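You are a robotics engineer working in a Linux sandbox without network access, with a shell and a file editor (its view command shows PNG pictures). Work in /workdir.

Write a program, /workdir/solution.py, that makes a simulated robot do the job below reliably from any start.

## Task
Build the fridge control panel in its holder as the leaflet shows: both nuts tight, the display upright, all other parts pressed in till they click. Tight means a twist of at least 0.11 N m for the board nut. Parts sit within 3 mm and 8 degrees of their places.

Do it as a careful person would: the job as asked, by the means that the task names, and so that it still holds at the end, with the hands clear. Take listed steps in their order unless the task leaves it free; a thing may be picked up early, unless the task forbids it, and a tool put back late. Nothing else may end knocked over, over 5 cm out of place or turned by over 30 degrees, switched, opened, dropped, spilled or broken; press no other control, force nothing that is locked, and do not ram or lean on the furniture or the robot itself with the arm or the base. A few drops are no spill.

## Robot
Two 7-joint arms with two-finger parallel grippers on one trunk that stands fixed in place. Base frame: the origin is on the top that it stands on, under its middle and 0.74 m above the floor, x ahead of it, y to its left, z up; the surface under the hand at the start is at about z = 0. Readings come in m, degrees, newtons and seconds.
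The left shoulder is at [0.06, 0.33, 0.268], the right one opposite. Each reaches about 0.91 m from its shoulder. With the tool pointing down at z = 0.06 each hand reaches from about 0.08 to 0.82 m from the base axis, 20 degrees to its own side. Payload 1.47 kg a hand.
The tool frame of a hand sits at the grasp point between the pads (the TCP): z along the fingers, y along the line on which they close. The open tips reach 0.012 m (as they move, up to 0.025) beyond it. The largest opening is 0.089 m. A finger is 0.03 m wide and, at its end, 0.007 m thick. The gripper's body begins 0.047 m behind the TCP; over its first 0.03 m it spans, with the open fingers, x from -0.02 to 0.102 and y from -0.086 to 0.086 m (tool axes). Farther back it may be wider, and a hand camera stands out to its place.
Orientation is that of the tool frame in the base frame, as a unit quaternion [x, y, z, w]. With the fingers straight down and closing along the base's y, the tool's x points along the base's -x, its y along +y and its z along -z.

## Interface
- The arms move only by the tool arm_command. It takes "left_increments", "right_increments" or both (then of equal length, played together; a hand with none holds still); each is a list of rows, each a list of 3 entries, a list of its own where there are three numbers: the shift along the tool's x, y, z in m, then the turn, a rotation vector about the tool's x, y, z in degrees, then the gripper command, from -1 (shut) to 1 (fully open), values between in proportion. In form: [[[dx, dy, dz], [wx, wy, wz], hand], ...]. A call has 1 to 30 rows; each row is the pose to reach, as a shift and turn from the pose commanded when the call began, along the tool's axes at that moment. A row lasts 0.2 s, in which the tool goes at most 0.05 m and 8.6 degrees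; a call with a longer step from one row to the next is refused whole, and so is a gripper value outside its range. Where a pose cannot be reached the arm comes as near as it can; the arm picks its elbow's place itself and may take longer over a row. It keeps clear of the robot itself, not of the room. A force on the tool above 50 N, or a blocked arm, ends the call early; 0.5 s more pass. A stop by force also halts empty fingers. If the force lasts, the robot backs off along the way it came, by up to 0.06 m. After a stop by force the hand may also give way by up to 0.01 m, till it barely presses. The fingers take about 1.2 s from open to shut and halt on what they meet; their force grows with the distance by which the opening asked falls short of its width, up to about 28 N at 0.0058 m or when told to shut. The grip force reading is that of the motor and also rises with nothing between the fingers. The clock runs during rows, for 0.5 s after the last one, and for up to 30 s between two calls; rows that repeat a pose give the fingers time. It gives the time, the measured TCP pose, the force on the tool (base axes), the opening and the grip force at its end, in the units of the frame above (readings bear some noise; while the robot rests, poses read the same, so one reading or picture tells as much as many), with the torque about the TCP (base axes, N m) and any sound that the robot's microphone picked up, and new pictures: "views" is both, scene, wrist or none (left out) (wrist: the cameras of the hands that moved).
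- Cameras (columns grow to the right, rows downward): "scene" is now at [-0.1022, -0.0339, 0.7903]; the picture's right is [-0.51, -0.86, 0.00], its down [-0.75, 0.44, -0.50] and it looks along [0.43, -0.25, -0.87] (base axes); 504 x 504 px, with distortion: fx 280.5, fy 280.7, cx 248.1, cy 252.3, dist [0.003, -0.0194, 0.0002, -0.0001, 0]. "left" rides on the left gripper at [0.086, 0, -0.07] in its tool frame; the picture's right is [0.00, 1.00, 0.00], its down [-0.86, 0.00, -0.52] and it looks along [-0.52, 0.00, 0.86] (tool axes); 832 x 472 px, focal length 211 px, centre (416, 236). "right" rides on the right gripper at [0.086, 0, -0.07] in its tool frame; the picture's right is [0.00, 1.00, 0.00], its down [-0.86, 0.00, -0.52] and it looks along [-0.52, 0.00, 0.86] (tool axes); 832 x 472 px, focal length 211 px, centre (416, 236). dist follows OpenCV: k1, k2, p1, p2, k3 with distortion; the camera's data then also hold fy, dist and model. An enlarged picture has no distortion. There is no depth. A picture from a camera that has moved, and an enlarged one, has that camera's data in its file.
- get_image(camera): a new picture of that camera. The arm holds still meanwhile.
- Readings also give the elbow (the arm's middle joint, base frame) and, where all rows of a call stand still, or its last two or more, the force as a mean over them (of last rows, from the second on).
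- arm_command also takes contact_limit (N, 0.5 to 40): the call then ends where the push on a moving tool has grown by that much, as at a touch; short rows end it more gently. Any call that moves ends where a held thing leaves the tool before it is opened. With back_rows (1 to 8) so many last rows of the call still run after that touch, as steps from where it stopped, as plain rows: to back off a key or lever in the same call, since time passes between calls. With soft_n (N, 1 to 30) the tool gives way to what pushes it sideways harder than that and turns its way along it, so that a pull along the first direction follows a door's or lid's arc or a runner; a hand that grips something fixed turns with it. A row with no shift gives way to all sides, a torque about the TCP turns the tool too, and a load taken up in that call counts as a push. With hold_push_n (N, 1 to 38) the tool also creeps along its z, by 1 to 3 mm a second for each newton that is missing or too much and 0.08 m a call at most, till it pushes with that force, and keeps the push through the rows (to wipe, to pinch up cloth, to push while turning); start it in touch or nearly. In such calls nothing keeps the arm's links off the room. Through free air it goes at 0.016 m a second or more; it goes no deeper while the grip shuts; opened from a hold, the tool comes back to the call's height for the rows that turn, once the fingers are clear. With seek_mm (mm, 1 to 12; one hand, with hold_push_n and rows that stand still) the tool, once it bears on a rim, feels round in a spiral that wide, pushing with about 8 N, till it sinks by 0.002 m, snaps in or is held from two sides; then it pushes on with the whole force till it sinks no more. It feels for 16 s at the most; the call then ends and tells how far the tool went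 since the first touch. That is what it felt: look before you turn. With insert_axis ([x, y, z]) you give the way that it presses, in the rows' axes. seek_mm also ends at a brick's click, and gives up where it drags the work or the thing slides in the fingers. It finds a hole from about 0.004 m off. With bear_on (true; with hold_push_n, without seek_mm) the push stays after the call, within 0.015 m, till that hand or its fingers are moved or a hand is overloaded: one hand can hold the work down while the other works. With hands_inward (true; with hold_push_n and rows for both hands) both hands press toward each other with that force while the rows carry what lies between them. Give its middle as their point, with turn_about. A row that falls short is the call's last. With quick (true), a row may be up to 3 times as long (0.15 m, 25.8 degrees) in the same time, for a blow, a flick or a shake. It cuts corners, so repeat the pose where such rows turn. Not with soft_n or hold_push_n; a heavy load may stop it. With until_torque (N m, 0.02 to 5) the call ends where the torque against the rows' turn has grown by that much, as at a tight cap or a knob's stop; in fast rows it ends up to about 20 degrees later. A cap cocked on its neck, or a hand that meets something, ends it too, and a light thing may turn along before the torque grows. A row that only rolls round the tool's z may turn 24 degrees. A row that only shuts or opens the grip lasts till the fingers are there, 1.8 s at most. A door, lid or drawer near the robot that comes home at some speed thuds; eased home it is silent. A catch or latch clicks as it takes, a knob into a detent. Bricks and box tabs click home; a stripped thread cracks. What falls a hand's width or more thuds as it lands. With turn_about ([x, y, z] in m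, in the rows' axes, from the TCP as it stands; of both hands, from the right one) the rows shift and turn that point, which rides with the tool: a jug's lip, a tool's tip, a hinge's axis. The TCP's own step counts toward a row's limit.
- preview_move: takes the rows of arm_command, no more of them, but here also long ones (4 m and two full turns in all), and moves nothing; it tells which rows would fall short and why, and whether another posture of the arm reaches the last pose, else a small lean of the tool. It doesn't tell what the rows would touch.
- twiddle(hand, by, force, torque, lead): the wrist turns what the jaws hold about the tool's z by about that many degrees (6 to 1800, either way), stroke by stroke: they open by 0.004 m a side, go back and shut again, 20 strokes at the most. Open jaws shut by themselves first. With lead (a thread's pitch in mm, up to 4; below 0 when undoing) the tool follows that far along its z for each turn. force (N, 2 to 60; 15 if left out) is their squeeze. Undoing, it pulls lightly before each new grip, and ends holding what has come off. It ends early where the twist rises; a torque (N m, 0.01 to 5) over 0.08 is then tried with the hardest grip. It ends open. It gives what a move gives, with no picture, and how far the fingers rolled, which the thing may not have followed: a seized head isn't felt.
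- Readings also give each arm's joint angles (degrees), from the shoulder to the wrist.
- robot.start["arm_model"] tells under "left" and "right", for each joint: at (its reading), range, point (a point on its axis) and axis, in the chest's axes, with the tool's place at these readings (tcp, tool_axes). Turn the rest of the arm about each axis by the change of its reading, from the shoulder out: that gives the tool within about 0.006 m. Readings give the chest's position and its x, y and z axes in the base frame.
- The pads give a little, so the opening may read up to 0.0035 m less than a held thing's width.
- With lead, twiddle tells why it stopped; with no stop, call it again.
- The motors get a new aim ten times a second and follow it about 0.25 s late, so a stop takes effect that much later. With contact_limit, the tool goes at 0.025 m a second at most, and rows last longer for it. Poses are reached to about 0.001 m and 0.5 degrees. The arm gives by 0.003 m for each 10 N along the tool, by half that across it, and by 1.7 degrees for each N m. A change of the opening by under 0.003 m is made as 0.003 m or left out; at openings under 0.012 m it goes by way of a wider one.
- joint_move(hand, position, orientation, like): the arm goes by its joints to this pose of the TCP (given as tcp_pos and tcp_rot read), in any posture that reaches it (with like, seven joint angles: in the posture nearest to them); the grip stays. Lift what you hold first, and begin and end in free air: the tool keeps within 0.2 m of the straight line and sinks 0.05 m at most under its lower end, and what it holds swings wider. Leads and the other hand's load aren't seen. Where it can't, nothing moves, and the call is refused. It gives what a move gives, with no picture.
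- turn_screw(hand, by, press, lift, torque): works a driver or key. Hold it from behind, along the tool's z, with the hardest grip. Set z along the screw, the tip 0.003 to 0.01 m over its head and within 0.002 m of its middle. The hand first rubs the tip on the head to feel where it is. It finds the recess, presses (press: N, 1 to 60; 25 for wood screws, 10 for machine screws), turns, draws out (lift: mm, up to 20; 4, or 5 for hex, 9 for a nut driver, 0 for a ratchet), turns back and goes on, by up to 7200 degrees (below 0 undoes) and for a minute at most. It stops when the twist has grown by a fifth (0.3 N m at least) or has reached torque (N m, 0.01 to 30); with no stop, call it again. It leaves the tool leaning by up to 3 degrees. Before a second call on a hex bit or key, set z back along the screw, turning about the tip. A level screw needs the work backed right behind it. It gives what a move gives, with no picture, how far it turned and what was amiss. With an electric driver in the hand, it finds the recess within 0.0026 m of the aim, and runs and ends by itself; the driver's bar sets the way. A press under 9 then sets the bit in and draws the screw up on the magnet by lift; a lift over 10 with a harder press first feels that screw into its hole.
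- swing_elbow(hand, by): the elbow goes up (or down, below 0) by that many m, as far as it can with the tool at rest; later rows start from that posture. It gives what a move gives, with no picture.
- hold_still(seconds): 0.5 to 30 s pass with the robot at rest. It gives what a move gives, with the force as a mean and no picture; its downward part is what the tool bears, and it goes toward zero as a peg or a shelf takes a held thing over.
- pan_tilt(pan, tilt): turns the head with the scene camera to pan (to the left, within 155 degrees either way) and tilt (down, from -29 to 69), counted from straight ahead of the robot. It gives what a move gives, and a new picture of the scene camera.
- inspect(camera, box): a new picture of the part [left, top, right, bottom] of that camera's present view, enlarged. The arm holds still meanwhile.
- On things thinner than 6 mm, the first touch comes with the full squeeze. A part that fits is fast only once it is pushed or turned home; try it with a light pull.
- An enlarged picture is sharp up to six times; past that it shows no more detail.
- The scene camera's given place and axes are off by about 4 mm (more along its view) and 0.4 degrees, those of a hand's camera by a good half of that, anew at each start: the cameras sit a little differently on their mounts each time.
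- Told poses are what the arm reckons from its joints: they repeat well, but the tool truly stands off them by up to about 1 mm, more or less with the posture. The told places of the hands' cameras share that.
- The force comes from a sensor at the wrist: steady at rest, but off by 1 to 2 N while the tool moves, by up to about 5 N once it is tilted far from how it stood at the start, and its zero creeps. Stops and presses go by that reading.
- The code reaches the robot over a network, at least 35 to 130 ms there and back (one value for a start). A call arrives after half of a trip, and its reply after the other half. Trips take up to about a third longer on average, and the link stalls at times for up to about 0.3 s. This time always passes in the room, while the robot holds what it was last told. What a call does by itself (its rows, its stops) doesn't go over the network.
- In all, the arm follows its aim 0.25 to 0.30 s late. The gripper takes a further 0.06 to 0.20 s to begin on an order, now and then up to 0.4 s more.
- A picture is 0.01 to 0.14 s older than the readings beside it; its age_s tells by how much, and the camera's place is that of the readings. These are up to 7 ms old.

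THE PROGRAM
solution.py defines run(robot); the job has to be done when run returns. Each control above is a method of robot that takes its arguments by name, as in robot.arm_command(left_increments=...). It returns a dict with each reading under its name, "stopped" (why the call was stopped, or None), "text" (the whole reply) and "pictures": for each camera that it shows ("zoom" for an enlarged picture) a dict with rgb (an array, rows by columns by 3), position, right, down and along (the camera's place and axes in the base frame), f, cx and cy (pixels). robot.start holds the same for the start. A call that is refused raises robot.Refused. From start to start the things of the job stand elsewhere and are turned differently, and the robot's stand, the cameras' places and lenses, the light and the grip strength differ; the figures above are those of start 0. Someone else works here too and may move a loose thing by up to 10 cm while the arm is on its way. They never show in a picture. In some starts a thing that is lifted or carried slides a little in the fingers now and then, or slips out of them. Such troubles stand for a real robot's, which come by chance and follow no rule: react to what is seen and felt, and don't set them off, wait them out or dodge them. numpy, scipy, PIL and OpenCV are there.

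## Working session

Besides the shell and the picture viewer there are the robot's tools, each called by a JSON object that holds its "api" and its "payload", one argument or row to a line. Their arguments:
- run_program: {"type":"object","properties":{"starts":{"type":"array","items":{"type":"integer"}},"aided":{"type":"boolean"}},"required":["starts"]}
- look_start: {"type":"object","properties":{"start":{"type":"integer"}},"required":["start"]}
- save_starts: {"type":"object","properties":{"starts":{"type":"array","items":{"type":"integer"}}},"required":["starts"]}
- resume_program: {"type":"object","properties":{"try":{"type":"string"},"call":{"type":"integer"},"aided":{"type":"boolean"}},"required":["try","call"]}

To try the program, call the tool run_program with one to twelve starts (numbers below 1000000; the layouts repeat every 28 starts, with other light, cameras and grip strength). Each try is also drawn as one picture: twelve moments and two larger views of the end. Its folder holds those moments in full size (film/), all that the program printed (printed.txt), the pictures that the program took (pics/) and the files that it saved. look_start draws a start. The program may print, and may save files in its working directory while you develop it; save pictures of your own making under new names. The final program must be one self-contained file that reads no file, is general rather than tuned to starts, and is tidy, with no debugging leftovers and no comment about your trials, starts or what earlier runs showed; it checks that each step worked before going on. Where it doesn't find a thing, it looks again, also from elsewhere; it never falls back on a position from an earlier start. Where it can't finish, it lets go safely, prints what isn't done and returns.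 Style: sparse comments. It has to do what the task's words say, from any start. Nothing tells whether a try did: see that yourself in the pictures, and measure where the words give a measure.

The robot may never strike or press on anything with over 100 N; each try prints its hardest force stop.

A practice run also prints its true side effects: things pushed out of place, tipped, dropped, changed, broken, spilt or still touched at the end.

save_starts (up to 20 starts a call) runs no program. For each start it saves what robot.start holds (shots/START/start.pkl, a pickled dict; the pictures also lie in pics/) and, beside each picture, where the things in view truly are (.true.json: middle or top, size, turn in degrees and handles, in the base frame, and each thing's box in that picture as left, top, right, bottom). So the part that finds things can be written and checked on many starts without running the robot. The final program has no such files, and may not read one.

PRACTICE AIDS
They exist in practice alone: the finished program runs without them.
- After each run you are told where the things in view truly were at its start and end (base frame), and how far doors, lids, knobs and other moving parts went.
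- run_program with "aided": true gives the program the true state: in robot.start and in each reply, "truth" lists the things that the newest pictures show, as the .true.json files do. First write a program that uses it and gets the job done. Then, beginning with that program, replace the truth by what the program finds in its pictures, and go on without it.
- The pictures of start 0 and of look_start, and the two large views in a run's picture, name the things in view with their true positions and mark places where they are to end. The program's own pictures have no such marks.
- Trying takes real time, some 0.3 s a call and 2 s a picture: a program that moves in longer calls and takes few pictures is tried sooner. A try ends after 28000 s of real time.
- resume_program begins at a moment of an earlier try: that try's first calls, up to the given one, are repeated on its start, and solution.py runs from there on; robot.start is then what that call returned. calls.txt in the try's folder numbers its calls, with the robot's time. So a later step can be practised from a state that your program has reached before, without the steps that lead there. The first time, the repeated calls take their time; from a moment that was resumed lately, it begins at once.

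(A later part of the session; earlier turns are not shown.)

```bash
cd /workdir && cat src/60_job.py
```

```text
# ---------------------------------------------------------------- the job

NUT_WIDTH, NUT_OPENING = 0.02, 0.0255
PITCH = 0.8 * MM
SWEEP = 36  # degrees; a wider stroke would take the fingers into the parts on the board
TWIST = 0.18  # N m


@dataclass
class Seat:
    """Where a part belongs on its base, in mm: the place along it and the height of the part's foot when home.

    proud: how much higher it stands when merely put in. rim: how much higher it stands if it has missed.
    pin: the shape of a pin that it goes onto, and the height of that shape.
    """
    base: Thing
    along: float
    height: float
    proud: float
    rim: float
    pin: tuple = None

    @property
    def pose(self):
        return self.base.pose @ Pose((self.along * MM, 0, self.height * MM))


class Builder(Handler):
    def __init__(self, robot):
        super().__init__(robot)
        self.seats = {self.board: Seat(self.holder, 0, 26, 0, 9),
                      self.nuts[0]: Seat(self.board, STUDS[1], 2.5, 5.5, 10, (STUD, 2)),
                      self.nuts[1]: Seat(self.board, STUDS[0], 2.5, 5.5, 10, (STUD, 2)),
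                      self.fuse: Seat(self.board, -98, 9, 4, 8),
                      self.buzzer: Seat(self.board, -32, 3, 2, 5),
                      self.relay: Seat(self.board, -62, 3, 2, 5),
                      self.display: Seat(self.board, 12, 3, 2, 5),
                      self.cover: Seat(self.holder, 0, 18, 1, 5.3),
                      **{cap: Seat(self.cover, along, 28, 1, 6, (STEM, 33)) for cap, along in zip(self.caps, KEYS)}}

    def heard(self, sound):
        return sum(sound in each for each in self.link.sounds)

    def measure_plate(self, way):
        """A long part hides its seat, so the empty hand looks at that first, from where it will be with the part."""
        arm, plate = self.active, self.holder.pose
        arm.set_grip(FULL_OPENING)
        self.travel(arm, self.space(arm, air=0.005), [way.last])
        arm.settle(arm.tool.shifted(plate.R[:, 0] * 0.035 * np.sign(plate.R[:, 0] @ arm.tool.R[:, 0]) + EZ * 0.015))
        shape = NUT_PAIR if self.board.fitted else PLATE
        view = self.close_view(arm, plate(HOLDER.corners()), self.panel)
        pose, fit = fit_pose([view], shape, plate, LEVEL, (0.003, 0.003, 0.001, 0.01),
                             [(4 * MM, 0.7 * MM)] * 2 + [(0, 1), (0.015, 0.005)])
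        if fit.score > 0.5:
            self.holder.pose = Pose.flat(*pose.p[:2], 0, pose.yaw)
        elif not (self.cover if self.board.fitted else self.board).strayed:
            raise Trouble('the back plate is not in sight')

    def measure_hold(self, view):
        """Finds the held thing in a view and returns its pose; a small one can only have slid down since it was gripped."""
        kind, pose = self.held.kind, view.tool @ self.hold
        if kind.long:
            swivel = 0.08 * self.held.grip.levels
            search = [(8 * MM, MM), (0, 1), (4 * MM, 2 * MM), (0, 1), (0.06, 0.008), (swivel, 0.008)]
            pose, fit = fit_pose([view], kind.shape, pose, FREE, (0.004, 0.001, 0.002, 0.01, 0.03, 0.01 + swivel), search,
                                 Pose.flat(*pose.p, pose.yaw), reach=np.array([2, 1.2, 0.7, 0.5]) * MM)
        else:
            pose, fit = fit_between_pads(view, kind, pose, 0.3 * MM, 4 * MM)
        if fit.score < 0.35:
            raise Trouble(f'the {kind.name} has slid in the fingers')
        hold = view.tool.inv() @ pose
        if kind.long and fit.score > self.hold_score - 0.1 or np.linalg.norm(hold.p - self.hold.p) > 1.5 * MM:
            self.hold, self.hold_score = hold, fit.score
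        return view.tool @ self.hold

    def measure_base(self, view, base):
        pose, fit = fit_pose([view], base.kind.shape, base.pose, FLAT, (0.003, 0.003, 0.005), [(3 * MM, 0.6 * MM)] * 2 + [(0, 1)])
        if fit.score < 0.35:
            raise Trouble(f'the {base.kind.name} is not in its place')
        base.pose = pose

    def aim(self, seat, pin):
        """Looks at the held part and its seat; returns the tool pose that brings it home, and the pin's offset."""
        thing, base = self.held, seat.base
        self.check_hold()
        points = np.vstack([seat.pose(thing.kind.corners(0.025)), thing.pose(thing.kind.corners(0.005))])
        view = self.close_view(self.active, points, [thing, base, self.holder])
        view = view.behind([(thing.kind.shape, self.measure_hold(view))])
        if not thing.kind.long:
            self.measure_base(view, base)
        if seat.pin and pin is None:
            expected = base.pose @ Pose((seat.along * MM, 0, seat.pin[1] * MM))
            pose, fit = fit_pose([view], seat.pin[0], expected, (0, 1), (0.001, 0.001), [(1.6 * MM, 0.4 * MM)] * 2,
                                 reach=(0.7 * MM, 0.5 * MM))
            pin = (pose.p - expected.p) * (fit.score > 0.5)
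        pin = np.zeros(3) if pin is None else pin
        return seat.pose.shifted(pin) @ self.hold.inv(), pin

    def lower(self, seat):
        """Puts the held part into its seat, where it is left in the grip."""
        arm, thing = self.active, self.held
        hover = (max(seat.rim, 13 * thing.kind.long) + 4) * MM
        goal, pin = self.aim(seat, None)
        for shift in ((0, 0), (0, 0), (1, 0), (-1, 0), (0, 1), (0, -1)):
            arm.settle(goal.shifted(EZ * hover))
            goal, pin = self.aim(seat, pin)
            arm.settle(goal.shifted(EZ * hover + seat.pose.R @ (*shift, 0) * MM))
            above = arm.sink(hover + MM, 0.001, 3) - MM
            self.check_hold()
            if above < (seat.proud + seat.rim) / 2 * MM:
                return
            arm.shift(EZ * (hover - above), 0.004)
        raise Misfit(f'the {thing.kind.name} does not go into its place')

    def push(self, forces):
        """Pushes harder and harder; tells whether something clicked home."""
        arm, before = self.active, self.heard('snap')
        start = arm.tool.p
        for force in forces:
            arm.rest(6, hold_push_n=force)
            if self.heard('snap') > before:
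                break
            if np.linalg.norm((arm.tool.p - start)[:2]) > 5 * MM:
                break
        arm.shift(EZ * (force * 0.3 - 0.5) * MM)
        return self.heard('snap') > before

    def go_over(self, thing, seat):
        """Takes the shut fingers to above a part in its seat; returns the tool pose at which they touch it when it is home."""
        arm = self.active
        self.rise()
        arm.set_grip(0)
        top = seat.pose((-0.03 * thing.kind.long, 0, thing.kind.height + tip_depth(0)))
        headings = seat.pose.yaw + np.array([0, np.pi]) + np.pi / 2 * (thing is self.fuse)
        tools = [Pose(top, tool_down(heading)) for heading in headings]
        space = self.space(arm, self.panel + [thing])
        postures, cost, index = space.approaches(tools, self.ceiling() - top[2] + 0.032, arm.joints)
        order = np.argsort(cost + space.distance(postures, arm.joints))
        return tools[index[order[self.travel(arm, self.space(arm), postures[order])]]]

    def touch(self, thing, seat):
        """Puts the shut fingers on a part in its seat; returns by how much it stands above its home."""
        arm, hover = self.active, (seat.rim + 3) * MM
        arm.settle(self.go_over(thing, seat).shifted(EZ * hover))
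        above = arm.sink(hover + 4 * MM, 0.001, 2) - 4 * MM
        if above < -2.5 * MM:
            thing.pose = seat.pose
            self.lose(thing, 'is not in its place')
        return above

    def centre_fuse(self, seat):
        """Nudges the fuse, which lies on its clips, till it is between their end stops."""
        arm, fuse, length = self.active, self.fuse, FUSE.size[0] * MM
        upright = self.go_over(fuse, seat).R
        for _ in range(3):
            view = self.close_view(arm, seat.pose(FUSE.corners(0.03)), [fuse, self.board, self.holder])
            self.measure_base(view, self.board)
            lying = seat.pose.shifted(EZ * seat.proud * MM)
            fuse.pose, fit = refine([view], FUSE, lying, 3 * MM)
            along, across, _ = lying.inv()(fuse.pose.p)
            if fit.score < 0.5 or abs(across) > 3 * MM:
                self.lose(fuse, 'is not on its clips')
            if abs(along) < 0.5 * MM:
                return
            side = np.sign(along)
            arm.set_grip(length + 0.014)
            arm.settle(Pose(lying((-side * MM, 0, 12.5 * MM + tip_depth(length))), upright))
            if arm.sink(0.01, 0.002, 3) < 2 * MM:
                arm.set_grip(length - 0.5 * MM - 2 * side * lying.inv()(arm.tool(EZ * tip_depth(length)))[0])
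                arm.set_grip(length + 0.014)
            self.rise()

    def stroke(self, end, pace, torque):
        """Takes a new grip of a nut and turns it up to a tool pose; tells whether the twist rose by torque before that."""
        arm, down = self.active, EZ * MM
        back, forth = (np.r_[np.arange(step, SWEEP, step), SWEEP, SWEEP] for step in (18, pace))
        arm.command([(0 * EZ, 0 * EZ, NUT_OPENING), *((-down, -EZ * angle, NUT_OPENING) for angle in back), (-down, -EZ * SWEEP, 0)])
        if arm.opening < NUT_WIDTH - 4.5 * MM:
            raise Trouble('the nut has come off its stud')
        stopped = arm.command([(down, EZ * angle, 0) for angle in forth], until_torque=torque)['stopped']
        if stopped:
            arm.set_grip(NUT_OPENING)
            arm.settle(end)
        return bool(stopped)

    def tighten(self, end, free):
        """Turns a nut, briskly for the first free degrees, till it has borne the twist twice; tells whether it has."""
        stops = 0
        for turned in range(0, free + 1200, SWEEP):
            pace, torque = (2, TWIST) if stops else (18 if turned < free else 6, 0.1)
            stops = stops + 1 if self.stroke(end, pace, torque) else 0
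            if stops == 3:
                break
        self.active.set_grip(NUT_OPENING)
        return stops == 3

    def screw(self, nut, seat):
        """Runs a nut that sits on its stud down and tightens it."""
        arm = self.active
        arm.move(arm.tool @ Pose(R=turn(EZ * np.radians(SWEEP / 2))))
        end = arm.tool.shifted(EZ * (seat.pose.p[2] + 4.5 * MM + tip_depth(NUT_WIDTH) - arm.tool.p[2]))
        self.release(NUT_OPENING)
        above = seat.proud * MM
        for _ in range(3):
            arm.settle(end)
            tight = self.tighten(end, int(max(above - 1.4 * MM, 0) / PITCH * 360))
            above = self.touch(nut, seat)
            if tight and above < 1.8 * MM:
                return
            if not tight and above > (seat.proud - 1) * MM:
                nut.pose = seat.pose.shifted(EZ * above)
                raise Misfit('the nut does not take the thread')
            self.rise()
            arm.set_grip(NUT_OPENING)
            arm.settle(end.shifted(EZ * 0.02))
        raise GiveUp('a nut does not get tight')

    def press(self, thing, seat):
        """Presses a part home with the finger tips."""
        for _ in range(3 if thing is self.fuse else 1):
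            if thing is self.fuse:
                self.centre_fuse(seat)
            above = self.touch(thing, seat)
            if above > (seat.proud + seat.rim + 2) / 2 * MM:
                thing.pose = seat.pose.shifted(EZ * min(above, seat.rim * MM))
                raise Trouble(f'the {thing.kind.name} sits askew')
            if self.push((12, 20, 28, 37)):
                return
        thing.pose = seat.pose.shifted(EZ * seat.proud * MM)
        raise Misfit(f'the {thing.kind.name} does not click')

    def confirm(self, thing, seat):
        """Checks in a picture that a part is in its seat."""
        self.rise()
        kind = thing.kind
        view = self.close_view(self.active, seat.pose(kind.corners(0.02)), [thing, seat.base, self.holder])
        pose, fit = refine([view], kind, seat.pose, 3 * MM)
        if fit.score < 0.35 or np.linalg.norm(pose.p - seat.pose.p) > 4.5 * MM or pose.tilt > 0.03:
            thing.pose = pose
            raise Trouble(f'the {kind.name} does not sit in its place')
        thing.pose = Pose.flat(*pose.p[:2], seat.pose.p[2], pose.yaw)

    def fell_home(self, thing):
        """Whether a long part that was lost above its seat has dropped into it."""
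        seat, kind, last = self.seats[thing], thing.kind, self.last_seen.get(thing)
        if not kind.long or last is None or np.linalg.norm((last.p - seat.pose.p)[:2]) > 0.03:
            return False
        view = self.close_view(self.active, seat.pose(kind.corners(0.02)), [thing, self.holder])
        pose, fit = refine([view], kind, seat.pose, 3 * MM)
        return fit.score > 0.55 and np.linalg.norm(pose.p - seat.pose.p) < 3.5 * MM and pose.tilt < 0.02

    def insert(self, thing):
        """Brings a part into its seat and lets go of it; tells whether it is fast."""
        seat, kind = self.seats[thing], thing.kind
        self.fetch(thing, [seat.pose], self.measure_plate if kind.long else lambda way: None)
        self.lower(seat)
        if kind is NUT:
            self.screw(thing, seat)
            return True
        clicked = kind not in (BOARD, FUSE) and self.push((9, 16))
        self.release(thing.width + min(thing.grip.spare, 8) * MM)
        return clicked

    def fit(self, thing, upside_down):
        seat, lost, fast = self.seats[thing], not thing.pose, False
        try:
            if not (lost and self.fell_home(thing)):
                if lost:
                    self.search(thing)
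                if thing.strayed and not thing.kind.long:
                    self.stand_up(thing, upside_down, lost)
                fast = self.insert(thing)
        except Stuck:
            fast = self.touch(thing, seat) < MM
        thing.pose = seat.pose
        if not fast and thing is not self.board:
            self.press(thing, seat)
        self.confirm(thing, seat)
        thing.fitted = True

    def install(self, thing):
        """Fits a part, and starts again from wherever it is if that goes wrong."""
        upside_down, self.ghosts = False, []
        for _ in range(14):
            try:
                self.recover()
                return self.fit(thing, upside_down)
            except Trouble as trouble:
                print(f'Trying again: {trouble}.')
                upside_down = isinstance(trouble, Misfit)
        raise GiveUp(f'the {thing.kind.name} could not be fitted')

    def build(self):
        self.prepare()
        for thing in self.seats:
            self.install(thing)

    def withdraw(self):
        """Lets go safely and takes the hand clear."""
        arm = self.active
        try:
            self.recover()
            self.park(arm)
        except Trouble:
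            if self.holding():
                arm.sink(max(self.held.pose.p[2], 0) + 0.005, 0.003, 2)
                self.release()
                arm.shift(EZ * 0.05)


def run(robot):
    builder = Builder(robot)
    try:
        builder.build()
        print('The panel is built.')
    except (GiveUp, Trouble) as reason:
        left = ', '.join(thing.kind.name for thing in builder.seats if not thing.fitted)
        print(f'Stopped, because {reason}. Not fitted: {left}.')
    builder.withdraw()
```

```bash
cd /workdir && cat src/50_handling.py src/14_kinds.py
```

```text
# ---------------------------------------------------------------- taking things and putting them down

STANCES = [  # lean in degrees and sideways shift in mm; the plainest first
    [(0, 0)], [(25, 0)], [(-20, 0)], [(0, 11), (0, -11)], [(45, 0), (-35, 0)], [(53, 0), (61, 0)]]
TIPPING = (0, 58, 0)  # heading, lean and shift


def grasp(thing, grip, stance):
    """The tool's pose in the frame of a thing; if it leans, the edge of each pad slopes across the thing."""
    width, along, tip = np.array([grip.width, grip.along, grip.tip]) * MM
    heading, lean = np.radians([stance[0] + grip.heading, stance[1]])
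    R, side = tool_down(heading) @ turn(EY * lean), -np.sign(lean)
    slope = np.tan(abs(lean))
    low = max(min(tip, 3 * MM), tip - min(8 * MM, 0.02 * slope), MM - thing.pose.p[2])
    behind = side * max((tip - low) / slope, 3.3 * MM) if lean else (stance[2] - 0.9 * bool(stance[2])) * MM
    corner = (along + behind * np.cos(heading), behind * np.sin(heading), low)
    return Pose(corner - R @ ((0.9 + 15.8 * side) * abs(side) * MM, 0, tip_depth(width)), R)


def alike(a, b):
    """Whether two tool poses put the fingers in the same places."""
    return np.linalg.norm(a.p - b.p) < 0.012 and abs(a.R[:, 1] @ b.R[:, 1]) > 0.95 and a.R[:, 2] @ b.R[:, 2] > 0.98


@dataclass
class Way:
    """A way to take a thing: the postures above it and above its target, and the grasp after a turn that keeps its look."""
    first: np.ndarray
    last: np.ndarray
    label: Pose
    grasp: Pose


class Handler(Bench):
    def __init__(self, robot):
        super().__init__(robot)
        self.held = self.hold = self.origin = None
        self.hold_score = 0.0
        self.failed = []  # tool poses at which a grasp has failed

    @property
    def panel(self):
        return [thing for thing in self.things if thing.fitted]

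    def ceiling(self, skip=None):
        """A height that clears all things on the bench."""
        blocks = [block for thing in self.known([skip or self.held]) for block in thing.blocks()]
        return max((block.pose.p[2] + np.abs(block.pose.R[2]) @ block.half for block in blocks), default=0) + 0.012

    def rest_of(self, thing):
        """A list with the fuse's rest, if the thing lies in that or has just been taken from it."""
        source, rest = self.origin if thing is self.held else thing.pose, self.fuse_rest
        return [rest] if thing is self.fuse and rest.pose and np.linalg.norm(source.p - rest.pose(FUSE_IN_REST.p)) < 0.007 else []

    def grip_space(self, thing, foot):
        """The free space of the hand round a thing whose foot is at the given height."""
        return self.space(self.active, [thing] + self.rest_of(thing) + (self.panel if foot > 0.015 else []), thing.opening)

    def over(self, thing, tools, foot, near):
        """Postures above tool poses at which the thing's foot is at the given height, their cost and the poses' indices."""
        roll = 0.5 if thing.kind is NUT and foot > 0.02 else 0.0
        return self.grip_space(thing, foot).approaches(tools, max(self.ceiling(thing) - foot, 0.025), near, roll)

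    def cramped(self, thing, tools):
        """How little room the open fingers have at tool poses."""
        fingers = hand_balls(thing.opening)[BODY:]
        balls = np.array([np.c_[tool(fingers[:, :3]), fingers[:, 3]] for tool in tools])
        gaps = block_gaps(balls, [block for other in self.known([thing] + self.rest_of(thing)) for block in other.blocks()])
        gaps = np.minimum(gaps, np.maximum(self.clutter.gap(balls) - balls[..., 3], balls[..., 2] - 0.016))
        return np.clip(1 - gaps.min(1) / 0.008, 0, 1.5) ** 2

    def has_failed(self, tool):
        return any(alike(tool, failed) for failed in self.failed)

    def ways(self, thing, stances, targets):
        """Ways in which the active arm can take a thing and bring it to a target, else to a stage; the best first."""
        arm, kind = self.active, thing.kind
        grasps = [grasp(thing, thing.grip, stance) for stance in stances]
        labels = [Pose(R=turn(EZ * yaw)) for yaw in np.linspace(0, 2 * np.pi, kind.turns or 24, endpoint=False)]
        picks = [thing.pinched @ label @ each for each in grasps for label in labels]
        first, cost, i = self.over(thing, picks, thing.pose.p[2], arm.joints)
        if len(first) and targets is None:
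            targets = self.handy_stages(thing)
        if not len(first) or not targets:
            return []
        last, end_cost, j = self.over(thing, [target @ each for each in grasps for target in targets], targets[0].p[2],
                                      first[cost.argmin()])
        space = self.space(arm)
        cost = cost + self.cramped(thing, picks)[i] + 0.2 * space.distance(first, arm.joints)
        cost[np.array([self.has_failed(pick) for pick in picks])[i]] = np.inf
        cost = cost[:, None] + end_cost + 0.8 * space.distance(first[:, None], last)
        cost[(i // len(labels))[:, None] != j // len(targets)] = np.inf
        return [Way(first[a], last[cost[a].argmin()], labels[i[a] % len(labels)], grasps[i[a] // len(labels)])
                for a in np.argsort(cost.min(1, initial=np.inf)) if np.isfinite(cost[a]).any()]

    def stages(self, thing):
        """Poses in which a thing may be put down for a new grip."""
        yaws = 12 if thing.kind.tipping else 6
        return [Pose.flat(*spot[:2], 2 * MM * (thing is self.fuse), yaw)
                for spot in self.free_spots(thing, 12) for yaw in np.arange(yaws) * 2 * np.pi / yaws]

    def handy_stages(self, thing):
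        """The stages from which the right hand can go on with ease; a long thing goes back to where it was."""
        if thing.kind.long or thing is self.held and self.rest_of(thing):
            return [self.origin]
        stages, staged = self.stages(thing), replace(thing, pose=Pose())
        _, staged.grip, stances, _ = next(option for option in self.options(staged) if option[3])
        tools = [stage @ grasp(staged, staged.grip, stance) for stage in stages for stance in stances]
        space = self.space(self.right, [thing], staged.opening)
        space.other = FEET[:1]
        _, cost, index = space.approaches(tools, self.ceiling(thing), self.right.joints)
        order = [i for i in index[np.argsort(cost)][np.sort(cost) < cost.min(initial=9) + 0.7] if not self.has_failed(tools[i])]
        return [stages[i] for i in sorted({i // len(stances) for i in order})[:24]]

    def lose(self, thing, why='is not where it was seen'):
        if thing.strayed and not thing.kind.long:
            self.ghosts.append((thing.kind.screen(2), thing.pose))
        self.last_seen[thing], thing.pose = thing.pose, None
        raise Trouble(f'the {thing.kind.name} {why}')

    def sight(self, thing):
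        """Measures a loose thing from above."""
        kind, before = thing.kind, thing.pose
        view = self.close_view(self.active, before(kind.corners(0.02)), [thing, self.fuse_rest])
        guesses = [before] + ([] if kind.long else lies(kind, before)[1:])
        _, pose, fit = best_fit([view], [(kind, guess) for guess in guesses], 5 * MM)
        if fit.score < 0.52:
            self.lose(thing)
        turned = wrap(pose.yaw - before.yaw, 2 * np.pi / max(kind.turns, 1))
        thing.pose = Pose(pose.p, turn(EZ * (before.yaw + turned - pose.yaw)) @ pose.R)
        if np.linalg.norm(pose.p - before.p) > 0.012 or abs(turned) > 0.3:
            raise Trouble(f'the {kind.name} has moved')

    def holding(self):
        return self.held is not None and -4.5 * MM < self.active.opening - self.held.width < 3 * MM

    def check_hold(self):
        self.held.pose = self.active.tool @ self.hold
        if not self.holding():
            raise Trouble(f'the {self.held.kind.name} is not in the fingers')

    def take(self, thing, way):
        """Picks up the thing that the hand is above."""
        arm, kind = self.active, thing.kind
        self.sight(thing)
        goal = thing.pinched @ way.label @ way.grasp
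        if self.grip_space(thing, thing.pose.p[2]).hand_clearance(goal.p[None], goal.R[None]) < -MM:
            raise Trouble(f'the {kind.name} needs another grip')
        self.failed.append(goal)
        back, on_panel = retreat(goal.p, goal.R), thing.pose.p[2] > 0.015
        arm.settle(goal.shifted(back * 0.018))
        unloaded = arm.load
        arm.sink(0.018, 0.003, 5)
        if back[:2].any():
            arm.move(goal, MM, contact_limit=5)
        miss = arm.tool.p - goal.p
        if miss[2] > (2.5 if on_panel else 1.5) * MM or np.linalg.norm(miss) > 6 * MM:
            raise Trouble(f'the fingers do not get round the {kind.name}')
        arm.set_grip(0)
        self.held, self.hold_score, self.origin = thing, 0.0, thing.pinched @ way.label
        self.hold = goal.shifted(miss - goal.R[:, 1] * (miss @ goal.R[:, 1])).inv() @ self.origin
        if not self.holding():
            self.release()
            self.lose(thing)
        self.failed.pop()
        if not (kind.long or kind.tipping or thing.grip.heading):
            view = arm.look(self.origin(kind.corners(0.015)))
            pose, fit = fit_between_pads(view, kind, view.tool @ self.hold, 2.5 * MM, 0.1 * MM)
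            if fit.score > 0.5:
                self.hold = view.tool.inv() @ pose
        lift = max(self.ceiling() - thing.pose.p[2], 0.025)
        for height in [4 * MM] * int(on_panel) + [lift]:
            arm.move(goal.shifted(back * height), 0.01)
            if on_panel and arm.load - unloaded > 1.2 + kind.long:
                arm.sink(height, 0.002, 5)
                self.release()
                raise Stuck(f'the {kind.name} holds on to the panel')
        self.check_hold()

    def bring(self, targets, near):
        """Carries the held thing to above one of the targets, and returns that one."""
        arm, thing = self.active, self.held
        if not targets:
            raise Trouble(f'there is no room for the {thing.kind.name}')
        postures, cost, index = self.over(thing, [target @ self.hold.inv() for target in targets], targets[0].p[2], near)
        half = np.array(thing.kind.size[:2]) * MM / 2 + 3 * MM
        load = Block.between((*-half, 0), (*half, max(thing.kind.height, 0.02)), self.hold).balls(0.01)
        space = self.space(arm, [thing], load=load, air=0.004)
        order = np.argsort(cost + space.distance(postures, near))
        return targets[index[order[self.travel(arm, space, postures[order], self.check_hold)]]]

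    def release(self, opening=None):
        self.active.set_grip(opening or self.held.opening)
        self.held = None

    def rise(self):
        arm = self.active
        lowest = self.held.pose.p[2] if self.held else arm.tool.p[2] - 0.032
        if lowest < self.ceiling() - 2 * MM:
            arm.shift(retreat(arm.tool.p, arm.tool.R) * (self.ceiling() - lowest), 0.01)

    def set_down(self, target):
        arm, thing = self.active, self.held
        with contextlib.suppress(Trouble):
            arm.settle((target @ self.hold.inv()).shifted(EZ * 0.01))
        arm.sink(0.026, 0.0015, 3)
        self.check_hold()
        self.release()
        self.rise()

    def put_down(self, near):
        thing = self.held
        target = self.bring(self.handy_stages(thing), near)
        self.set_down(target)
        thing.pose = target.shifted(-EZ * target.p[2] * (target is not self.origin))

    def options(self, thing):
        """Arms, grips and stances for a thing, the handiest first, and whether each serves without a new grip."""
        kind = thing.kind
        options = [(self.right, kind.tipping, [TIPPING], True)] if kind.tipping and thing.pose.p[2] < 0.015 else []
        for (arm, spare), stances, grip in itertools.product(((self.right, 13), (self.right, 6), (self.left, 13)), STANCES, kind.grips):
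            plain = arm is self.right and stances is STANCES[0] and not kind.tipping
            direct = kind.long or not grip.heading and (stances[0][0] != 0 if kind is FUSE else plain)
            options.append((arm, replace(grip, spare=spare), [(heading, *stance) for heading in (0, 180) for stance in stances], direct))
        return sorted(options, key=lambda option: (option[1].levels, kind is FUSE and not option[3]))

    def approach(self, thing, targets, before):
        """Takes a hand to above a thing; returns the way to take it, and whether that suits the targets."""
        for arm, thing.grip, stances, direct in self.options(thing):
            self.use(arm)
            ways = self.ways(thing, stances, targets if direct else None)
            if ways:
                with contextlib.suppress(NoWay):
                    before(ways[0])
                    arm.set_grip(thing.opening)
                    return ways[self.travel(arm, self.space(arm, air=0.005), [way.first for way in ways])], direct
        self.failed.clear()
        self.lose(thing, 'is out of reach')

    def fetch(self, thing, targets, before=lambda way: None):
        """Takes a thing in a grip that suits its targets, if need be by way of a free spot, and brings it above one."""
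        for _ in range(2):
            way, direct = self.approach(thing, targets, before)
            self.take(thing, way)
            if direct:
                return self.bring(targets, way.last)
            self.put_down(way.last)
        raise Trouble(f'the {thing.kind.name} is hard to get at')

    def tip_over(self, thing):
        """Gives a fallen thing a quarter turn: from upside down onto its side, or from there upright."""
        forms, turned = FORMS[thing.kind.name], quarter_turns(thing.kind, 1)
        target = self.fetch(thing, [(stage @ turned).shifted(EZ * 0.012) for stage in self.stages(thing)])
        self.set_down(target)
        stand = target @ turned.inv()
        thing.kind = forms[forms.index(thing.kind) - 1]
        thing.pose = Pose.flat(*stand.p[:2], 0, stand.yaw + np.pi / 2 * (thing.kind is forms[0]))

    def stand_up(self, thing, upside_down, examined):
        """Sets a thing upright; upside_down tells that it may be so, though it does not look it."""
        if upside_down and thing.kind.name in FORMS:
            thing.kind = FORMS[thing.kind.name][2]
        for _ in range(5):
            if not examined and not self.examine(thing, thing.pose):
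                self.lose(thing)
            if not thing.kind.tipping:
                return
            self.tip_over(thing)
            examined = False
        raise Trouble(f'the {thing.kind.name} does not stay upright')

    def recover(self):
        """Leaves the hand empty and above the things."""
        arm, thing = self.active, self.held
        if thing:
            thing.pose = arm.tool @ self.hold
        if self.holding():
            self.rise()
            self.put_down(arm.joints)
            return
        if thing:
            self.last_seen[thing], thing.pose = thing.pose, None
            self.release()
        self.rise()


def hue_of(rgb):
    """Hue in degrees from red toward yellow, and saturation."""
    red, green, blue = np.moveaxis(rgb / (rgb.sum(-1, keepdims=True) + 15), -1, 0)
    across, along = (red + green) / 2 - blue, 0.866 * (red - green)
    return np.degrees(np.arctan2(across, along)), np.hypot(across, along)


def coloured(hue, width, strong, too_strong=9.0):
    def likeness(rgb, _cell):
        found, saturation = hue_of(rgb)
        match = np.exp(-(wrap(found - hue, 360) / width) ** 2 - (saturation / too_strong) ** 4)
        return match * np.clip(1.4 * saturation / strong - 0.4, 0, 1)
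    return likeness


def black(rgb, cell):
    light = rgb.mean(2) + 5
    around = cv2.morphologyEx(light, cv2.MORPH_CLOSE, np.ones((int(0.02 / cell) * 2 + 1,) * 2))
    return np.clip(np.log(around / light) / 0.7 - 0.15, 0, 1) * np.clip(2 - hue_of(rgb)[1] / 0.09, 0, 1)


def cream(rgb, _cell):
    hue, saturation = hue_of(rgb)
    return np.clip(saturation * np.sin(np.radians(hue)) / 0.035, -1, 1.3) * np.exp(-(saturation / 0.08) ** 4)


def digits(rgb, cell):
    dark = black(rgb, cell)
    return np.minimum(dark + 2 * cv2.blur(dark, (9, 9)) * coloured(140, 30, 0.08)(rgb, cell), 1)


def white(rgb, _cell):
    light = rgb.mean(2) + 5
    around = cv2.morphologyEx(light, cv2.MORPH_OPEN, np.ones((7, 7)))
    return np.clip(np.log(light / around) / 0.3, 0, 1) * np.clip(2 - hue_of(rgb)[1] / 0.04, 0, 1)


@dataclass(frozen=True)
class Grip:
    """The width between the pads, their place along a thing and the height of their tips, in mm.

    heading: 0 across the thing, 90 from end to end. spare: by how much the fingers open wider.
    levels: the hand stays upright, and a thing that lies aslant turns level between the pads.
    """
    width: float
    along: float
    tip: float
    heading: float = 0
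    spare: float = 13
    levels: bool = False


@dataclass(eq=False)
class Kind:
    """A sort of thing; all lengths are in mm.

    turns: in how many ways it looks the same, 0 if round. rim: the wall of a hollow thing.
    propped: it may lie on something, aslant. boxes: their place along it and size, if one box is too coarse.
    tipping: the grip by which a thing that has fallen over is given a quarter turn.
    """
    name: str
    shape: Shape
    size: tuple
    likeness: object
    turns: int = 0
    grips: list = ()
    rim: float = 0.0
    propped: bool = False
    boxes: tuple = ()
    tipping: Grip = None

    @property
    def long(self):
        return self.size[0] > 100

    @property
    def height(self):
        return self.size[2] * MM

    def corners(self, more=0.0):
        length, width = np.array(self.size[:2]) * MM / 2 + more
        return np.array(list(itertools.product((-length, length), (-width, width), (0, self.height))))

    def screen(self, more):
        return Shape().solid(rectangle(0, 0, self.size[0] + 2 * more, self.size[1] + 2 * more), -1, self.size[2] + more / 2)


def quarter_turns(kind, count):
    """How a thing stands on the bench after quarter turns, each of which takes its +x side down."""
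    R = turn(EY * count * np.pi / 2)
    return Pose(EZ * (np.abs(R[2]) @ kind.size) * MM / 2, R) @ Pose(-EZ * kind.height / 2)


def fallen(kind, count):
    """A small thing that has gone over its long edge: by two quarter turns it is upside down, by three on its side."""
    across = Pose(R=turn(EZ * np.pi / 2))
    frame = quarter_turns(replace(kind, size=np.abs(across.R) @ kind.size), count) @ across
    length, width, height = np.abs(frame.R) @ kind.size
    turns, tipping = (kind.turns and max(kind.turns, 2), (0, height - 5.5)) if count == 2 else (1, (5.5 - length / 2, height / 2))
    return Kind(kind.name, Shape(kind.shape.spacing).add(kind.shape, frame).done(), (length, width, height), kind.likeness,
                turns, [Grip(width, 0, height / 2 - 3.5), Grip(length, 0, height / 2 - 3.5, 90)], tipping=Grip(width, *tipping))


HOLDER = Kind('holder', holder_shape(), (342, 78, 20), coloured(50, 20, 0.07, 0.2), 1, rim=8,
              boxes=((0, 342, 78, 20), (0, 310, 47, 26), (0, 380, 22, 5), (-138, 6, 6, 39), (138, 6, 6, 39)))
BOARD = Kind('board', board_shape(), (300, 42, 2), coloured(177, 22, 0.1), 1,
             [Grip(30.1, 4, 3), Grip(26.1, -62, 3), Grip(11.5, 78, 3), Grip(5, 52, 12, levels=True), Grip(5, 104, 12, levels=True)],
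             propped=True, boxes=((0, 300, 42, 2), (78, 64, 12, 26), (-98, 41, 14, 14), (-18, 114, 30, 7)))
COVER = Kind('cover', cover_shape(), (320, 56, 34), cream, 1, [Grip(56, along, 21) for along in (0, -70, 70)])
FUSE_REST = Kind('fuse rest', fuse_rest_shape(), (50, 30, 14), coloured(50, 20, 0.07, 0.18), 2, boxes=((0, 50, 30, 3), (0, 32, 22, 14)))
FUSE = Kind('fuse', fuse_shape(), (32, 6.2, 6), white, 2, [Grip(6.2, 0, -0.5), Grip(32, 0, -0.5, 90)])
DISPLAY = Kind('display', display_shape(), (48, 24, 18), digits, 1, [Grip(24, 0, 8), Grip(48, 0, 8, 90)])
RELAY = Kind('relay', relay_shape(), (20, 20, 18), coloured(-104, 9, 0.2), 4, [Grip(20, 0, 8)])
BUZZER = Kind('buzzer', round_shape(16, 17, -BRIGHT, 0.35), (16, 16, 17), black, 0, [Grip(16, 0, 8)])
NUT = Kind('nut', nut_shape(), (20, 20, 11), coloured(71, 9, 0.2), 0, [Grip(20, 0, 3)])
CAPS = [Kind(f'{name} cap', round_shape(15, 15.3, colour, 0), (15, 15, 16), likeness, 0, [Grip(15, 0, 8.5)])
        for name, colour, likeness in (('orange', ORANGE, coloured(52, 11, 0.25)), ('blue', BLUE, coloured(-117, 9, 0.2)),
                                       ('green', GREEN, coloured(150, 18, 0.16)))]
FORMS = {kind.name: (kind, fallen(kind, 3), fallen(kind, 2)) for kind in (DISPLAY, RELAY, BUZZER, NUT, *CAPS)}
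PROPPED_COVER = replace(COVER, propped=True)
PLATE, LEAFLET = plate_shape(), leaflet_shape()
STUD = Shape(1.0).prism(circle(0, 0, 5.1, 24), 0, 10.3, -GREEN, foot=False, bevel=0.2).done()
STEM = Shape(1.0).patch(circle(0, 0, 5, 24), 0, BRIGHT).done()
NUT_PAIR = Shape(1.0).add(NUT.shape, Pose((STUDS[0] * MM, 0, 28.5 * MM))).add(NUT.shape, Pose((STUDS[1] * MM, 0, 28.5 * MM))).done()
HALF_TURN = Pose(R=turn(EZ * np.pi))
```

```bash
cd /workdir && cat src/40_bench.py src/35_pilot.py src/30_arm.py
```

```text
# ---------------------------------------------------------------- getting to know the bench

LOOKOUTS = [  # x, distance from the wall, z, heading, lean
    (0.28, 0.2, 0.28, 180, 0.35), (0.28, 0.5, 0.28, 180, 0.35), (0.41, 0.5, 0.28, 180, 0), (0.41, 0.2, 0.28, 180, 0),
    (0.42, 0.3, 0.22, 90, 0), (0.42, 0.42, 0.22, -90, 0), (0.27, 0.55, 0.22, 90, 0), (0.27, 0.2, 0.22, 0, 0),
    (0.27, 0.4, 0.22, -90, 0)]
FUSE_IN_REST = Pose((0, 0, 11.8 * MM))


class Bench(Pilot):
    """What stands where."""

    def __init__(self, robot):
        super().__init__(robot)
        self.holder, self.board, self.cover, self.fuse_rest, self.fuse, self.display, self.relay, self.buzzer = self.things = [
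            Thing(kind) for kind in (HOLDER, BOARD, COVER, FUSE_REST, FUSE, DISPLAY, RELAY, BUZZER)]
        self.nuts, self.caps = [Thing(NUT), Thing(NUT)], [Thing(kind) for kind in CAPS]
        self.things[-1:-1] = self.nuts + self.caps
        self.holder.fitted = True
        self.wall = self.leaflet = self.clutter = None
        self.last_seen = {}
        self.unseen = []  # blocks for what the board has hidden
        self.ghosts = []  # what was taken for a thing from afar and was none
        self.active = self.left

    @property
    def area(self):
        return (0.03, self.wall + 0.005), (0.64, self.wall + 0.75)

    def furnish(self):
        """Sets the room's blocks; what has not been seen yet counts as taken."""
        self.room = [Block.between((-1, -2, -1), (2, 2, -0.002)), Block.between((-2, -3, -1), (2, self.wall, 2)), *STAND]
        if self.leaflet is None:
            self.room += [Block.between((0.56, -2, 0), (2, 2, 2)), Block.between((0.13, -2, 0), (2, 2, 0.16))]
            return
        beyond = self.area[1][1]
        self.room += [Block.between((-0.215, 0, -0.06), (0.215, 0.31, 0.002), self.leaflet @ LEAFLET_LEAN),
                      Block.between((self.leaflet.p[0] + 0.15, -2, 0), (2, 2, 2)),
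                      Block.between((0.15, beyond + 0.02, 0), (2, 2, 0.16)),
                      Block.between((self.leaflet.p[0] - 0.02, beyond - 0.02, 0), (2, 2, 0.3))]

    def prepare(self):
        self.wall = find_wall(self.right.view(self.right.first))
        if self.wall is None:
            self.wall = find_wall(self.right.enlarge((0, 0), (500, 280)))
        if self.wall is None:
            raise GiveUp('the edge of the bench is not in sight')
        self.furnish()
        for arm in (self.left, self.right):
            arm.tint = bench_tint(arm.view(arm.first), self.wall)
            if not arm.calibrate():
                self.go(arm, [Pose(arm.tool.p + (0, 0.03, 0.02), tool_down(np.pi, (0.4, 0)))])
                if not arm.calibrate():
                    raise GiveUp(f'the {arm.side} camera does not show its fingers')
        self.use(self.right)
        self.survey()

    def park(self, arm):
        ys = (0.33,) if arm is self.left else (self.wall + 0.13, self.wall + 0.18)
        self.go(arm, [Pose((x, y, 0.42), tool_down(np.pi)) for x in (0.33, 0.42) for y in ys])

    def use(self, arm):
        if arm is not self.active:
            self.park(self.active)
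            self.active = arm

    def lookouts(self, near=None):
        """Pictures of the bench from above, those from near a pose first."""
        self.use(self.right)
        poses = [Pose((x, self.wall + y, z), tool_down(np.radians(heading), (lean, 0))) for x, y, z, heading, lean in LOOKOUTS]
        if near is not None:
            poses[:4] = sorted(poses[:4], key=lambda pose: np.linalg.norm((pose.p - near.p)[:2]))
        for pose in poses:
            self.right.set_grip(FULL_OPENING)
            try:
                self.go(self.right, [pose, pose.shifted((0.03, 0, 0.03))])
            except Trouble:
                continue
            yield self.right.enlarge((156, 0), (676, 295)).behind([(Balls(self.left.balls()), Pose())])

    def screened(self, views, margin=4, skip=()):
        """The views without the arms' feet, the leaflet and the things that are known."""
        screens = [(thing.kind.screen(margin), thing.pose) for thing in self.known(skip)]
        screens += [(Shape().solid(circle(0, 0, 140, 12), -1, 20), Pose(arm.chain.shoulder * [1, 1, 0])) for arm in (self.left, self.right)]
        if self.leaflet:
            screens.append((Shape().solid(rectangle(0, 150, 430, 300), 0, 300), self.leaflet))
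        return [view.behind(screens) for view in views]

    def detect(self, views, thing, least):
        if thing is self.fuse and self.fuse_rest.pose:
            pose, fit = refine(views, FUSE, self.fuse_rest.pose @ FUSE_IN_REST, 2.5 * MM)
            if fit.score > 0.4 or not thing.strayed:
                thing.pose = pose
                return
        views = self.screened(views, skip=self.things if thing.kind.long else ())
        for level in (0, 0.02) if thing.strayed and thing.kind.long else [0]:
            found, worth = find(views, thing.forms, *self.area, level)
            if worth > least:
                (thing.kind, thing.pose), least = found, worth

    def detect_on_top(self, views, thing, least):
        """Looks for a small thing on the long ones."""
        long = [other for other in self.known() if other.kind.long]
        views = self.screened(views, skip=long)
        for other in [other for other in long if not other.fitted] + [other for other in long if other.fitted][-1:]:
            corners = other.pose(other.kind.corners(0.03))
            level = other.pose.p[2] + other.kind.height + 6 * MM * (other is self.holder)
            found, worth = find(views, thing.forms, corners.min(0), corners.max(0), level)
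            if worth > least:
                (thing.kind, thing.pose), least = found, worth

    def survey(self):
        views = []
        for view in self.lookouts():
            views.append(view)
            if len(views) < 4:
                continue
            if not self.holder.pose:
                self.detect(views, self.holder, 0.25)
                if not self.holder.pose:
                    continue
            self.leaflet = self.leaflet or find_leaflet(views[2:], self.holder.pose)
            for thing in self.things:
                if not thing.pose:
                    self.detect(views, thing, 0.2 if thing.kind.long else 0.28)
            if self.leaflet and all(thing.pose for thing in self.things):
                break
        if not self.leaflet:
            raise GiveUp('the holder or the leaflet is not in sight')
        self.clutter = Clutter(self.screened(views, 8), *self.area)
        self.unseen = [Block(self.board.pose, np.array([0.15, 0.03, 0.03]))] if self.board.pose else []
        self.furnish()

    def bears(self, thing, foot):
        """Whether there is something at a place on which a thing could lie."""
        blocks = [block for other in self.known([thing]) for block in other.blocks()]
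        return foot[2] < 0.015 or block_gaps(np.r_[foot, 0][None], blocks)[0] < 0.008

    def examine(self, thing, near, radius=0.04):
        """Looks round a pose from two places above it; tells whether the thing is there, and notes how it lies."""
        self.use(self.right)
        arm, views = self.right, []
        spot = Pose.flat(*near.p[:2], min(near.p[2], 0.03), 0)
        poses = [Pose(spot.p + EZ * (height + 0.6 * radius), tool_down(yaw)) @ Pose(-EX * (ahead - 0.45 * radius))
                 for height, ahead in ((0.08, 0.085), (0.13, 0.1), (0.13, 0.04)) for yaw in np.arange(8) * np.pi / 4]
        for _ in range(2):
            with contextlib.suppress(Trouble):
                self.go(arm, poses)
            views.append(arm.look(spot(np.c_[circle(0, 0, 2 * radius + 0.03, 8), np.zeros(8)])).behind(self.ghosts))
            poses = [arm.tool @ Pose(aside) for aside in (0.05 * EY, -0.05 * EY, 0.05 * EX)]
        bases = [other for other in self.things if other.kind.long or other in (thing, self.fuse_rest)]
        found = find_near(self.screened(views, 1, bases), thing.forms, near, radius, lambda foot: self.bears(thing, foot))
        if found:
            thing.kind, thing.pose = found
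            if thing.kind.tipping and abs(wrap(thing.pose.yaw - near.yaw)) > np.pi / 2:
                thing.pose = thing.pose @ HALF_TURN
        return bool(found)

    def search(self, thing):
        """Looks for a thing that is not where it was: close round the place where it was lost, then from higher up."""
        near, long = self.last_seen.get(thing), thing.kind.long
        thing.strayed = True
        if near and not long and self.examine(thing, near, 0.09):
            return
        views, dismissed = [], list(self.ghosts)
        for view in self.lookouts(near):
            views.append(view)
            if thing is self.fuse:
                self.detect(views, self.fuse_rest, 0.35)
            least = 0.4 if len(views) < 4 else 0.2 if len(views) < 8 else 0.12
            for _ in range(2 * (len(views) > long)):
                fresh = [view.behind(dismissed + [(self.clutter, Pose())] * (len(views) < 7 and not long)) for view in views]
                self.detect(fresh, thing, least)
                if not thing.pose and not long and len(views) > 3:
                    self.detect_on_top(fresh, thing, least)
                if not thing.pose:
                    break
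                guess, thing.pose = thing.pose, thing.pose if long else None
                if long or self.examine(thing, guess):
                    return
                dismissed.append((thing.kind.screen(4), guess))
        failure, self.ghosts = Trouble if self.ghosts else GiveUp, []
        raise failure(f'the {thing.kind.name} is nowhere to be seen')

    def close_view(self, arm, points, skip):
        """A picture of points, without what other things hide."""
        near = [thing for thing in self.known(skip) if thing.kind.long or np.linalg.norm(thing.pose.p - points[0]) < 0.2]
        return arm.look(points).behind([(thing.kind.shape, thing.pose) for thing in near])

    def free_spots(self, thing, count):
        """Bare places of the bench near a thing, where the right hand works with ease."""
        low, high = self.area
        spots = ground(np.arange(0.12, 0.48, 0.01), np.arange(low[1] + 0.07, high[1] - 0.05, 0.01), 0).reshape(-1, 3)
        blocks = self.room[1:] + self.unseen + [block for other in self.known([thing]) for block in other.blocks()]
        gaps = np.minimum(self.clutter.gap(spots), block_gaps(np.c_[spots + EZ * MM, np.zeros(len(spots))], blocks))
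        gaps -= thing.kind.size[0] * MM / 2
        radius, stretch = (np.linalg.norm((spots - arm.chain.shoulder)[:, :2], axis=1) for arm in (self.right, self.active))
        cost = np.linalg.norm(spots - thing.pose.p, axis=1) + 8 * np.maximum(0.035 - gaps, 0)
        cost += 5 * np.maximum(0.27 - radius, 0) + 5 * np.maximum(stretch - 0.6, 0)
        chosen = []
        for index in np.argsort(cost):
            if len(chosen) < count and gaps[index] > 0.012 and all(np.linalg.norm(spots[index] - spot) > 0.05 for spot in chosen):
                chosen.append(spots[index])
        return chosen


@dataclass(eq=False)
class Thing:
    """pose is None while its place is not known; grip is the one in use.

    fitted: it is part of the panel. strayed: it has been lost from sight, so it may have tumbled.
    """
    kind: Kind
    pose: Pose = None
    grip: Grip = None
    fitted: bool = False
    strayed: bool = False

    @property
    def width(self):
        return self.grip.width * MM

    @property
    def opening(self):
        return self.width + self.grip.spare * MM

    @property
    def pinched(self):
        """Its pose once the pads have shut on it: they take away a slight roll, and any in a grip that levels."""
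        if not self.kind.propped or self.pose.tilt > 0.14 and not self.grip.levels:
            return self.pose
        pivot = EZ * (self.grip.tip + 7) * MM * self.grip.levels
        return self.pose @ Pose(pivot, turn(EX * -np.arcsin(self.pose.R[2, 1]))) @ Pose(-pivot)

    @property
    def forms(self):
        """The ways in which it may stand; only the display shows whether it is upside down."""
        if self.strayed and self.kind is COVER:
            return [PROPPED_COVER]
        if not self.strayed or self.kind.name not in FORMS:
            return [self.kind]
        upright, lying, inverted = FORMS[self.kind.name]
        return [upright, lying, inverted] if upright is DISPLAY else [inverted if self.kind is inverted else upright, lying]

    def blocks(self):
        boxes = self.kind.boxes or [(0, *self.kind.size)]
        return [Block(self.pose @ Pose((x * MM, 0, size[2] * MM / 2)), np.array(size) * MM / 2) for x, *size in boxes]


class Pilot:
    """Moves the arms clear of the room, the things on the bench and each other."""

    def __init__(self, robot):
        self.link = Link(robot)
        self.left, self.right = Arm(self.link, 'left'), Arm(self.link, 'right')
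        self.random = np.random.default_rng(1)
        self.room, self.things = [], []

    def known(self, skip=()):
        return [thing for thing in self.things if thing.pose and thing not in skip]

    def other(self, arm):
        return self.left if arm is self.right else self.right

    def space(self, arm, skip=(), opening=None, load=None, air=0.0):
        """The arm's free space; with air, it is for travel and keeps above what may lie about unseen."""
        blocks = [block for thing in self.known(skip) for block in thing.blocks()]
        blocks += [Block.between((0.13, -2, 0), (2, 2, 0.022))] * bool(air)
        return Space(arm.chain, self.room, blocks, self.other(arm).balls(), arm.opening if opening is None else opening, load, air)

    def drive(self, arm, space, postures, check, stride=0.6):
        """Goes through postures, in short strides where the robot refuses a long one; tells whether the way stayed free."""
        for posture in postures:
            begin = arm.joints
            count = int(space.distance(begin, posture) / stride) + 1
            for k in range(1, count + 1):
                aim = begin + (posture - begin) * k / count
                if not space.passable(arm.joints, aim, min(0, *space.clearance(np.array([arm.joints, aim]))) - 3 * MM):
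                    return False
                try:
                    arm.swing(aim)
                except Refusal:
                    if stride < 0.2 or not self.drive(arm, space, [aim], check, 0.13):
                        space.barred.append(((arm.joints + aim) / 2, 0.4 * space.distance(arm.joints, aim)))
                        return False
                check()
        return True

    def travel(self, arm, space, goals, check=lambda: None):
        """Goes to the first of the postures to which there is a way; returns its index."""
        tried = []
        for index, goal in enumerate(goals):
            if len(tried) < 5 and all(space.distance(goal, before) > 0.3 for before in tried):
                tried.append(goal)
                for _ in range(8):
                    route = space.route(arm.joints, goal, self.random)
                    if route is None:
                        break
                    if self.drive(arm, space, route, check):
                        return index
        raise NoWay(f'there is no free way for the {arm.side} arm')

    def go(self, arm, poses):
        """Takes the empty hand to one of the tool poses."""
        space = self.space(arm, air=0.008)
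        postures = space.postures(poses, arm.joints)[0]
        if not len(postures):
            raise Trouble(f'a place is out of reach of the {arm.side} arm')
        self.travel(arm, space, postures[np.argsort(space.strain(postures) + 0.5 * space.distance(postures, arm.joints))])


# ---------------------------------------------------------------- driving an arm

FULL_OPENING = 0.0887
MOUNT_SPREAD = np.array([3, 3, 6, 5, 5, 5]) * MM


def straight(start, end, step=0.04, angle=0.12):
    """Evenly spaced poses after start, up to end."""
    change = start.step_to(end)
    count = int(max(np.linalg.norm(change[:3]) / step, np.linalg.norm(change[3:]) / angle)) + 1
    return [start.nudged(change * k / count) for k in range(1, count + 1)]


class Link:
    """The robot and its newest readings."""

    def __init__(self, robot):
        self.robot, self.readings, self.sounds = robot, dict(robot.start), []

    def call(self, name, **arguments):
        try:
            reply = getattr(self.robot, name)(**arguments)
        except self.robot.Refused as refusal:
            raise Refusal(f'{name} was refused: {refusal}') from None
        self.readings.update(reply)
        if reply.get('heard'):
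            self.sounds.append(str(reply['heard']))
        return reply


class Arm:
    def __init__(self, link, side):
        self.link, self.side = link, side
        self.chain = Chain(link.robot.start, side)
        self.grip = self.opening
        self.first = link.robot.start['pictures'][side]
        self.eye = self.tool.inv() @ camera_pose(self.first)
        self.mount, self.tint = np.zeros(6), np.ones(3)

    def reading(self, name):
        return np.array(self.link.readings[f'{self.side}_{name}'])

    @property
    def tool(self):
        return Pose(self.reading('tcp_pos'), Rotation.from_quat(self.reading('tcp_rot')).as_matrix())

    @property
    def joints(self):
        return np.radians(self.reading('joint angles'))

    @property
    def load(self):
        return -self.reading('contact_force')[2]

    @property
    def opening(self):
        return float(self.reading('opening'))

    def view(self, picture):
        tool = camera_pose(picture) @ self.eye.inv()
        screens = [(hand_screen(self.opening), tool), (Balls(self.chain.balls(self.joints[None])[0]), Pose())]
        return View(picture, self.mount, self.tint, tool, screens + [block.screen() for block in STAND])

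    def enlarge(self, low, high):
        """A new picture that holds a box of the whole view."""
        size = np.array(self.first['rgb'].shape[1::-1])
        low, high = np.clip([low, high], 0, size)
        half = size / 2 * max(((high - low) / size).max(), 1 / 6)
        middle = np.clip((low + high) / 2, half, size - half)
        box = np.rint(np.r_[middle - half, middle + half]).astype(int).tolist()
        return self.view(self.link.call('inspect', camera=self.side, box=box)['pictures']['zoom'])

    def look(self, points):
        pixels = View(self.first).project(points, self.tool @ self.eye @ Pose().nudged(self.mount))
        return self.enlarge(pixels.min(0), pixels.max(0))

    def calibrate(self):
        """Finds how the camera sits on its mount from the sight of the fingers; tells whether it did."""
        sights = []
        for opening in (0.02, 0.05, FULL_OPENING):
            self.set_grip(opening)
            view = self.look(self.tool([(x, y, z) for x, z in ((-0.016, 0.03), (0.016, -0.015)) for y in (-0.06, 0.06)]))
            view.screens = []
            sights.append((view, finger_shape(self.opening), lambda x, view: (view.tool, view.mounted(x))))
        search = [(5 * MM, MM), (5 * MM, MM), (12 * MM, 2 * MM)] + [(0, 1)] * 3
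        fit = fit_edges(sights, np.zeros(6), MOUNT_SPREAD, search, np.array([1.2, 0.8, 0.5, 0.4, 0.3]) * MM)
        if fit.score > 0.4:
            self.mount = fit.x
        return fit.score > 0.4

    def balls(self):
        hand = hand_balls(self.opening)
        return np.vstack([self.chain.balls(self.joints[None])[0], np.c_[self.tool(hand[:, :3]), hand[:, 3]]])

    def command(self, rows, **options):
        """rows: a shift, a turn in degrees and an opening, in the tool's axes."""
        rows = [[np.array(shift, float).tolist(), np.array(degrees, float).tolist(),
                 float(np.clip(2 * opening / FULL_OPENING - 1, -1, 1))] for shift, degrees, opening in rows]
        return self.link.call('arm_command', **{f'{self.side}_increments': rows}, **options)

    def play(self, poses, **options):
        """Runs through tool poses, which count from the measured pose."""
        steps = [self.tool.inv() @ pose for pose in poses]
        return self.command([(step.p, np.degrees(turn_vector(step.R)), self.grip) for step in steps], **options)

    def move(self, pose, step=0.02, **options):
        distance = np.linalg.norm(pose.p - self.tool.p)
        return self.play(straight(self.tool, pose, max(step, distance / 29)), **options)

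    def settle(self, pose):
        """Goes to a pose as closely as the motors' steps allow."""
        for _ in range(4):
            if self.move(pose, contact_limit=12)['stopped']:
                raise Trouble(f'the {self.side} hand has met something')
            miss = np.abs(self.tool.step_to(pose))
            if miss[:2].max() < 0.6 * MM and miss[2] < MM and miss[3:].max() < 0.0055:
                return
        if miss[:3].max() > 2 * MM:
            raise Trouble(f'the {self.side} hand does not get to its place')

    def shift(self, by, step=0.02, **options):
        return self.move(self.tool.shifted(by), step, **options)

    def sink(self, depth, step=0.002, limit=4):
        """Goes down by depth or till it touches twice at one height; returns how far it stopped short."""
        goal, before = self.tool.p[2] - depth, np.inf
        for _ in range(5):
            stopped = self.shift(EZ * (goal - self.tool.p[2]), step, contact_limit=limit)['stopped']
            if not stopped or before - self.tool.p[2] < MM or self.tool.p[2] - goal < MM:
                break
            before = self.tool.p[2]
        return self.tool.p[2] - goal

    def rest(self, rows=2, **options):
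        return self.play([self.tool] * rows, **options)

        self.grip = opening
        self.rest(3)

    def swing(self, posture):
        """Goes to a posture by the joints."""
        position, rotation = (v[0] for v in self.chain.tcp(posture[None]))
        reply = self.link.call('joint_move', hand=self.side, position=position.tolist(),
                               orientation=Rotation.from_matrix(rotation).as_quat().tolist(),
                               like=np.degrees(posture).tolist())
        if reply['stopped']:
            raise Trouble(f'the {self.side} arm was stopped on its way')
```

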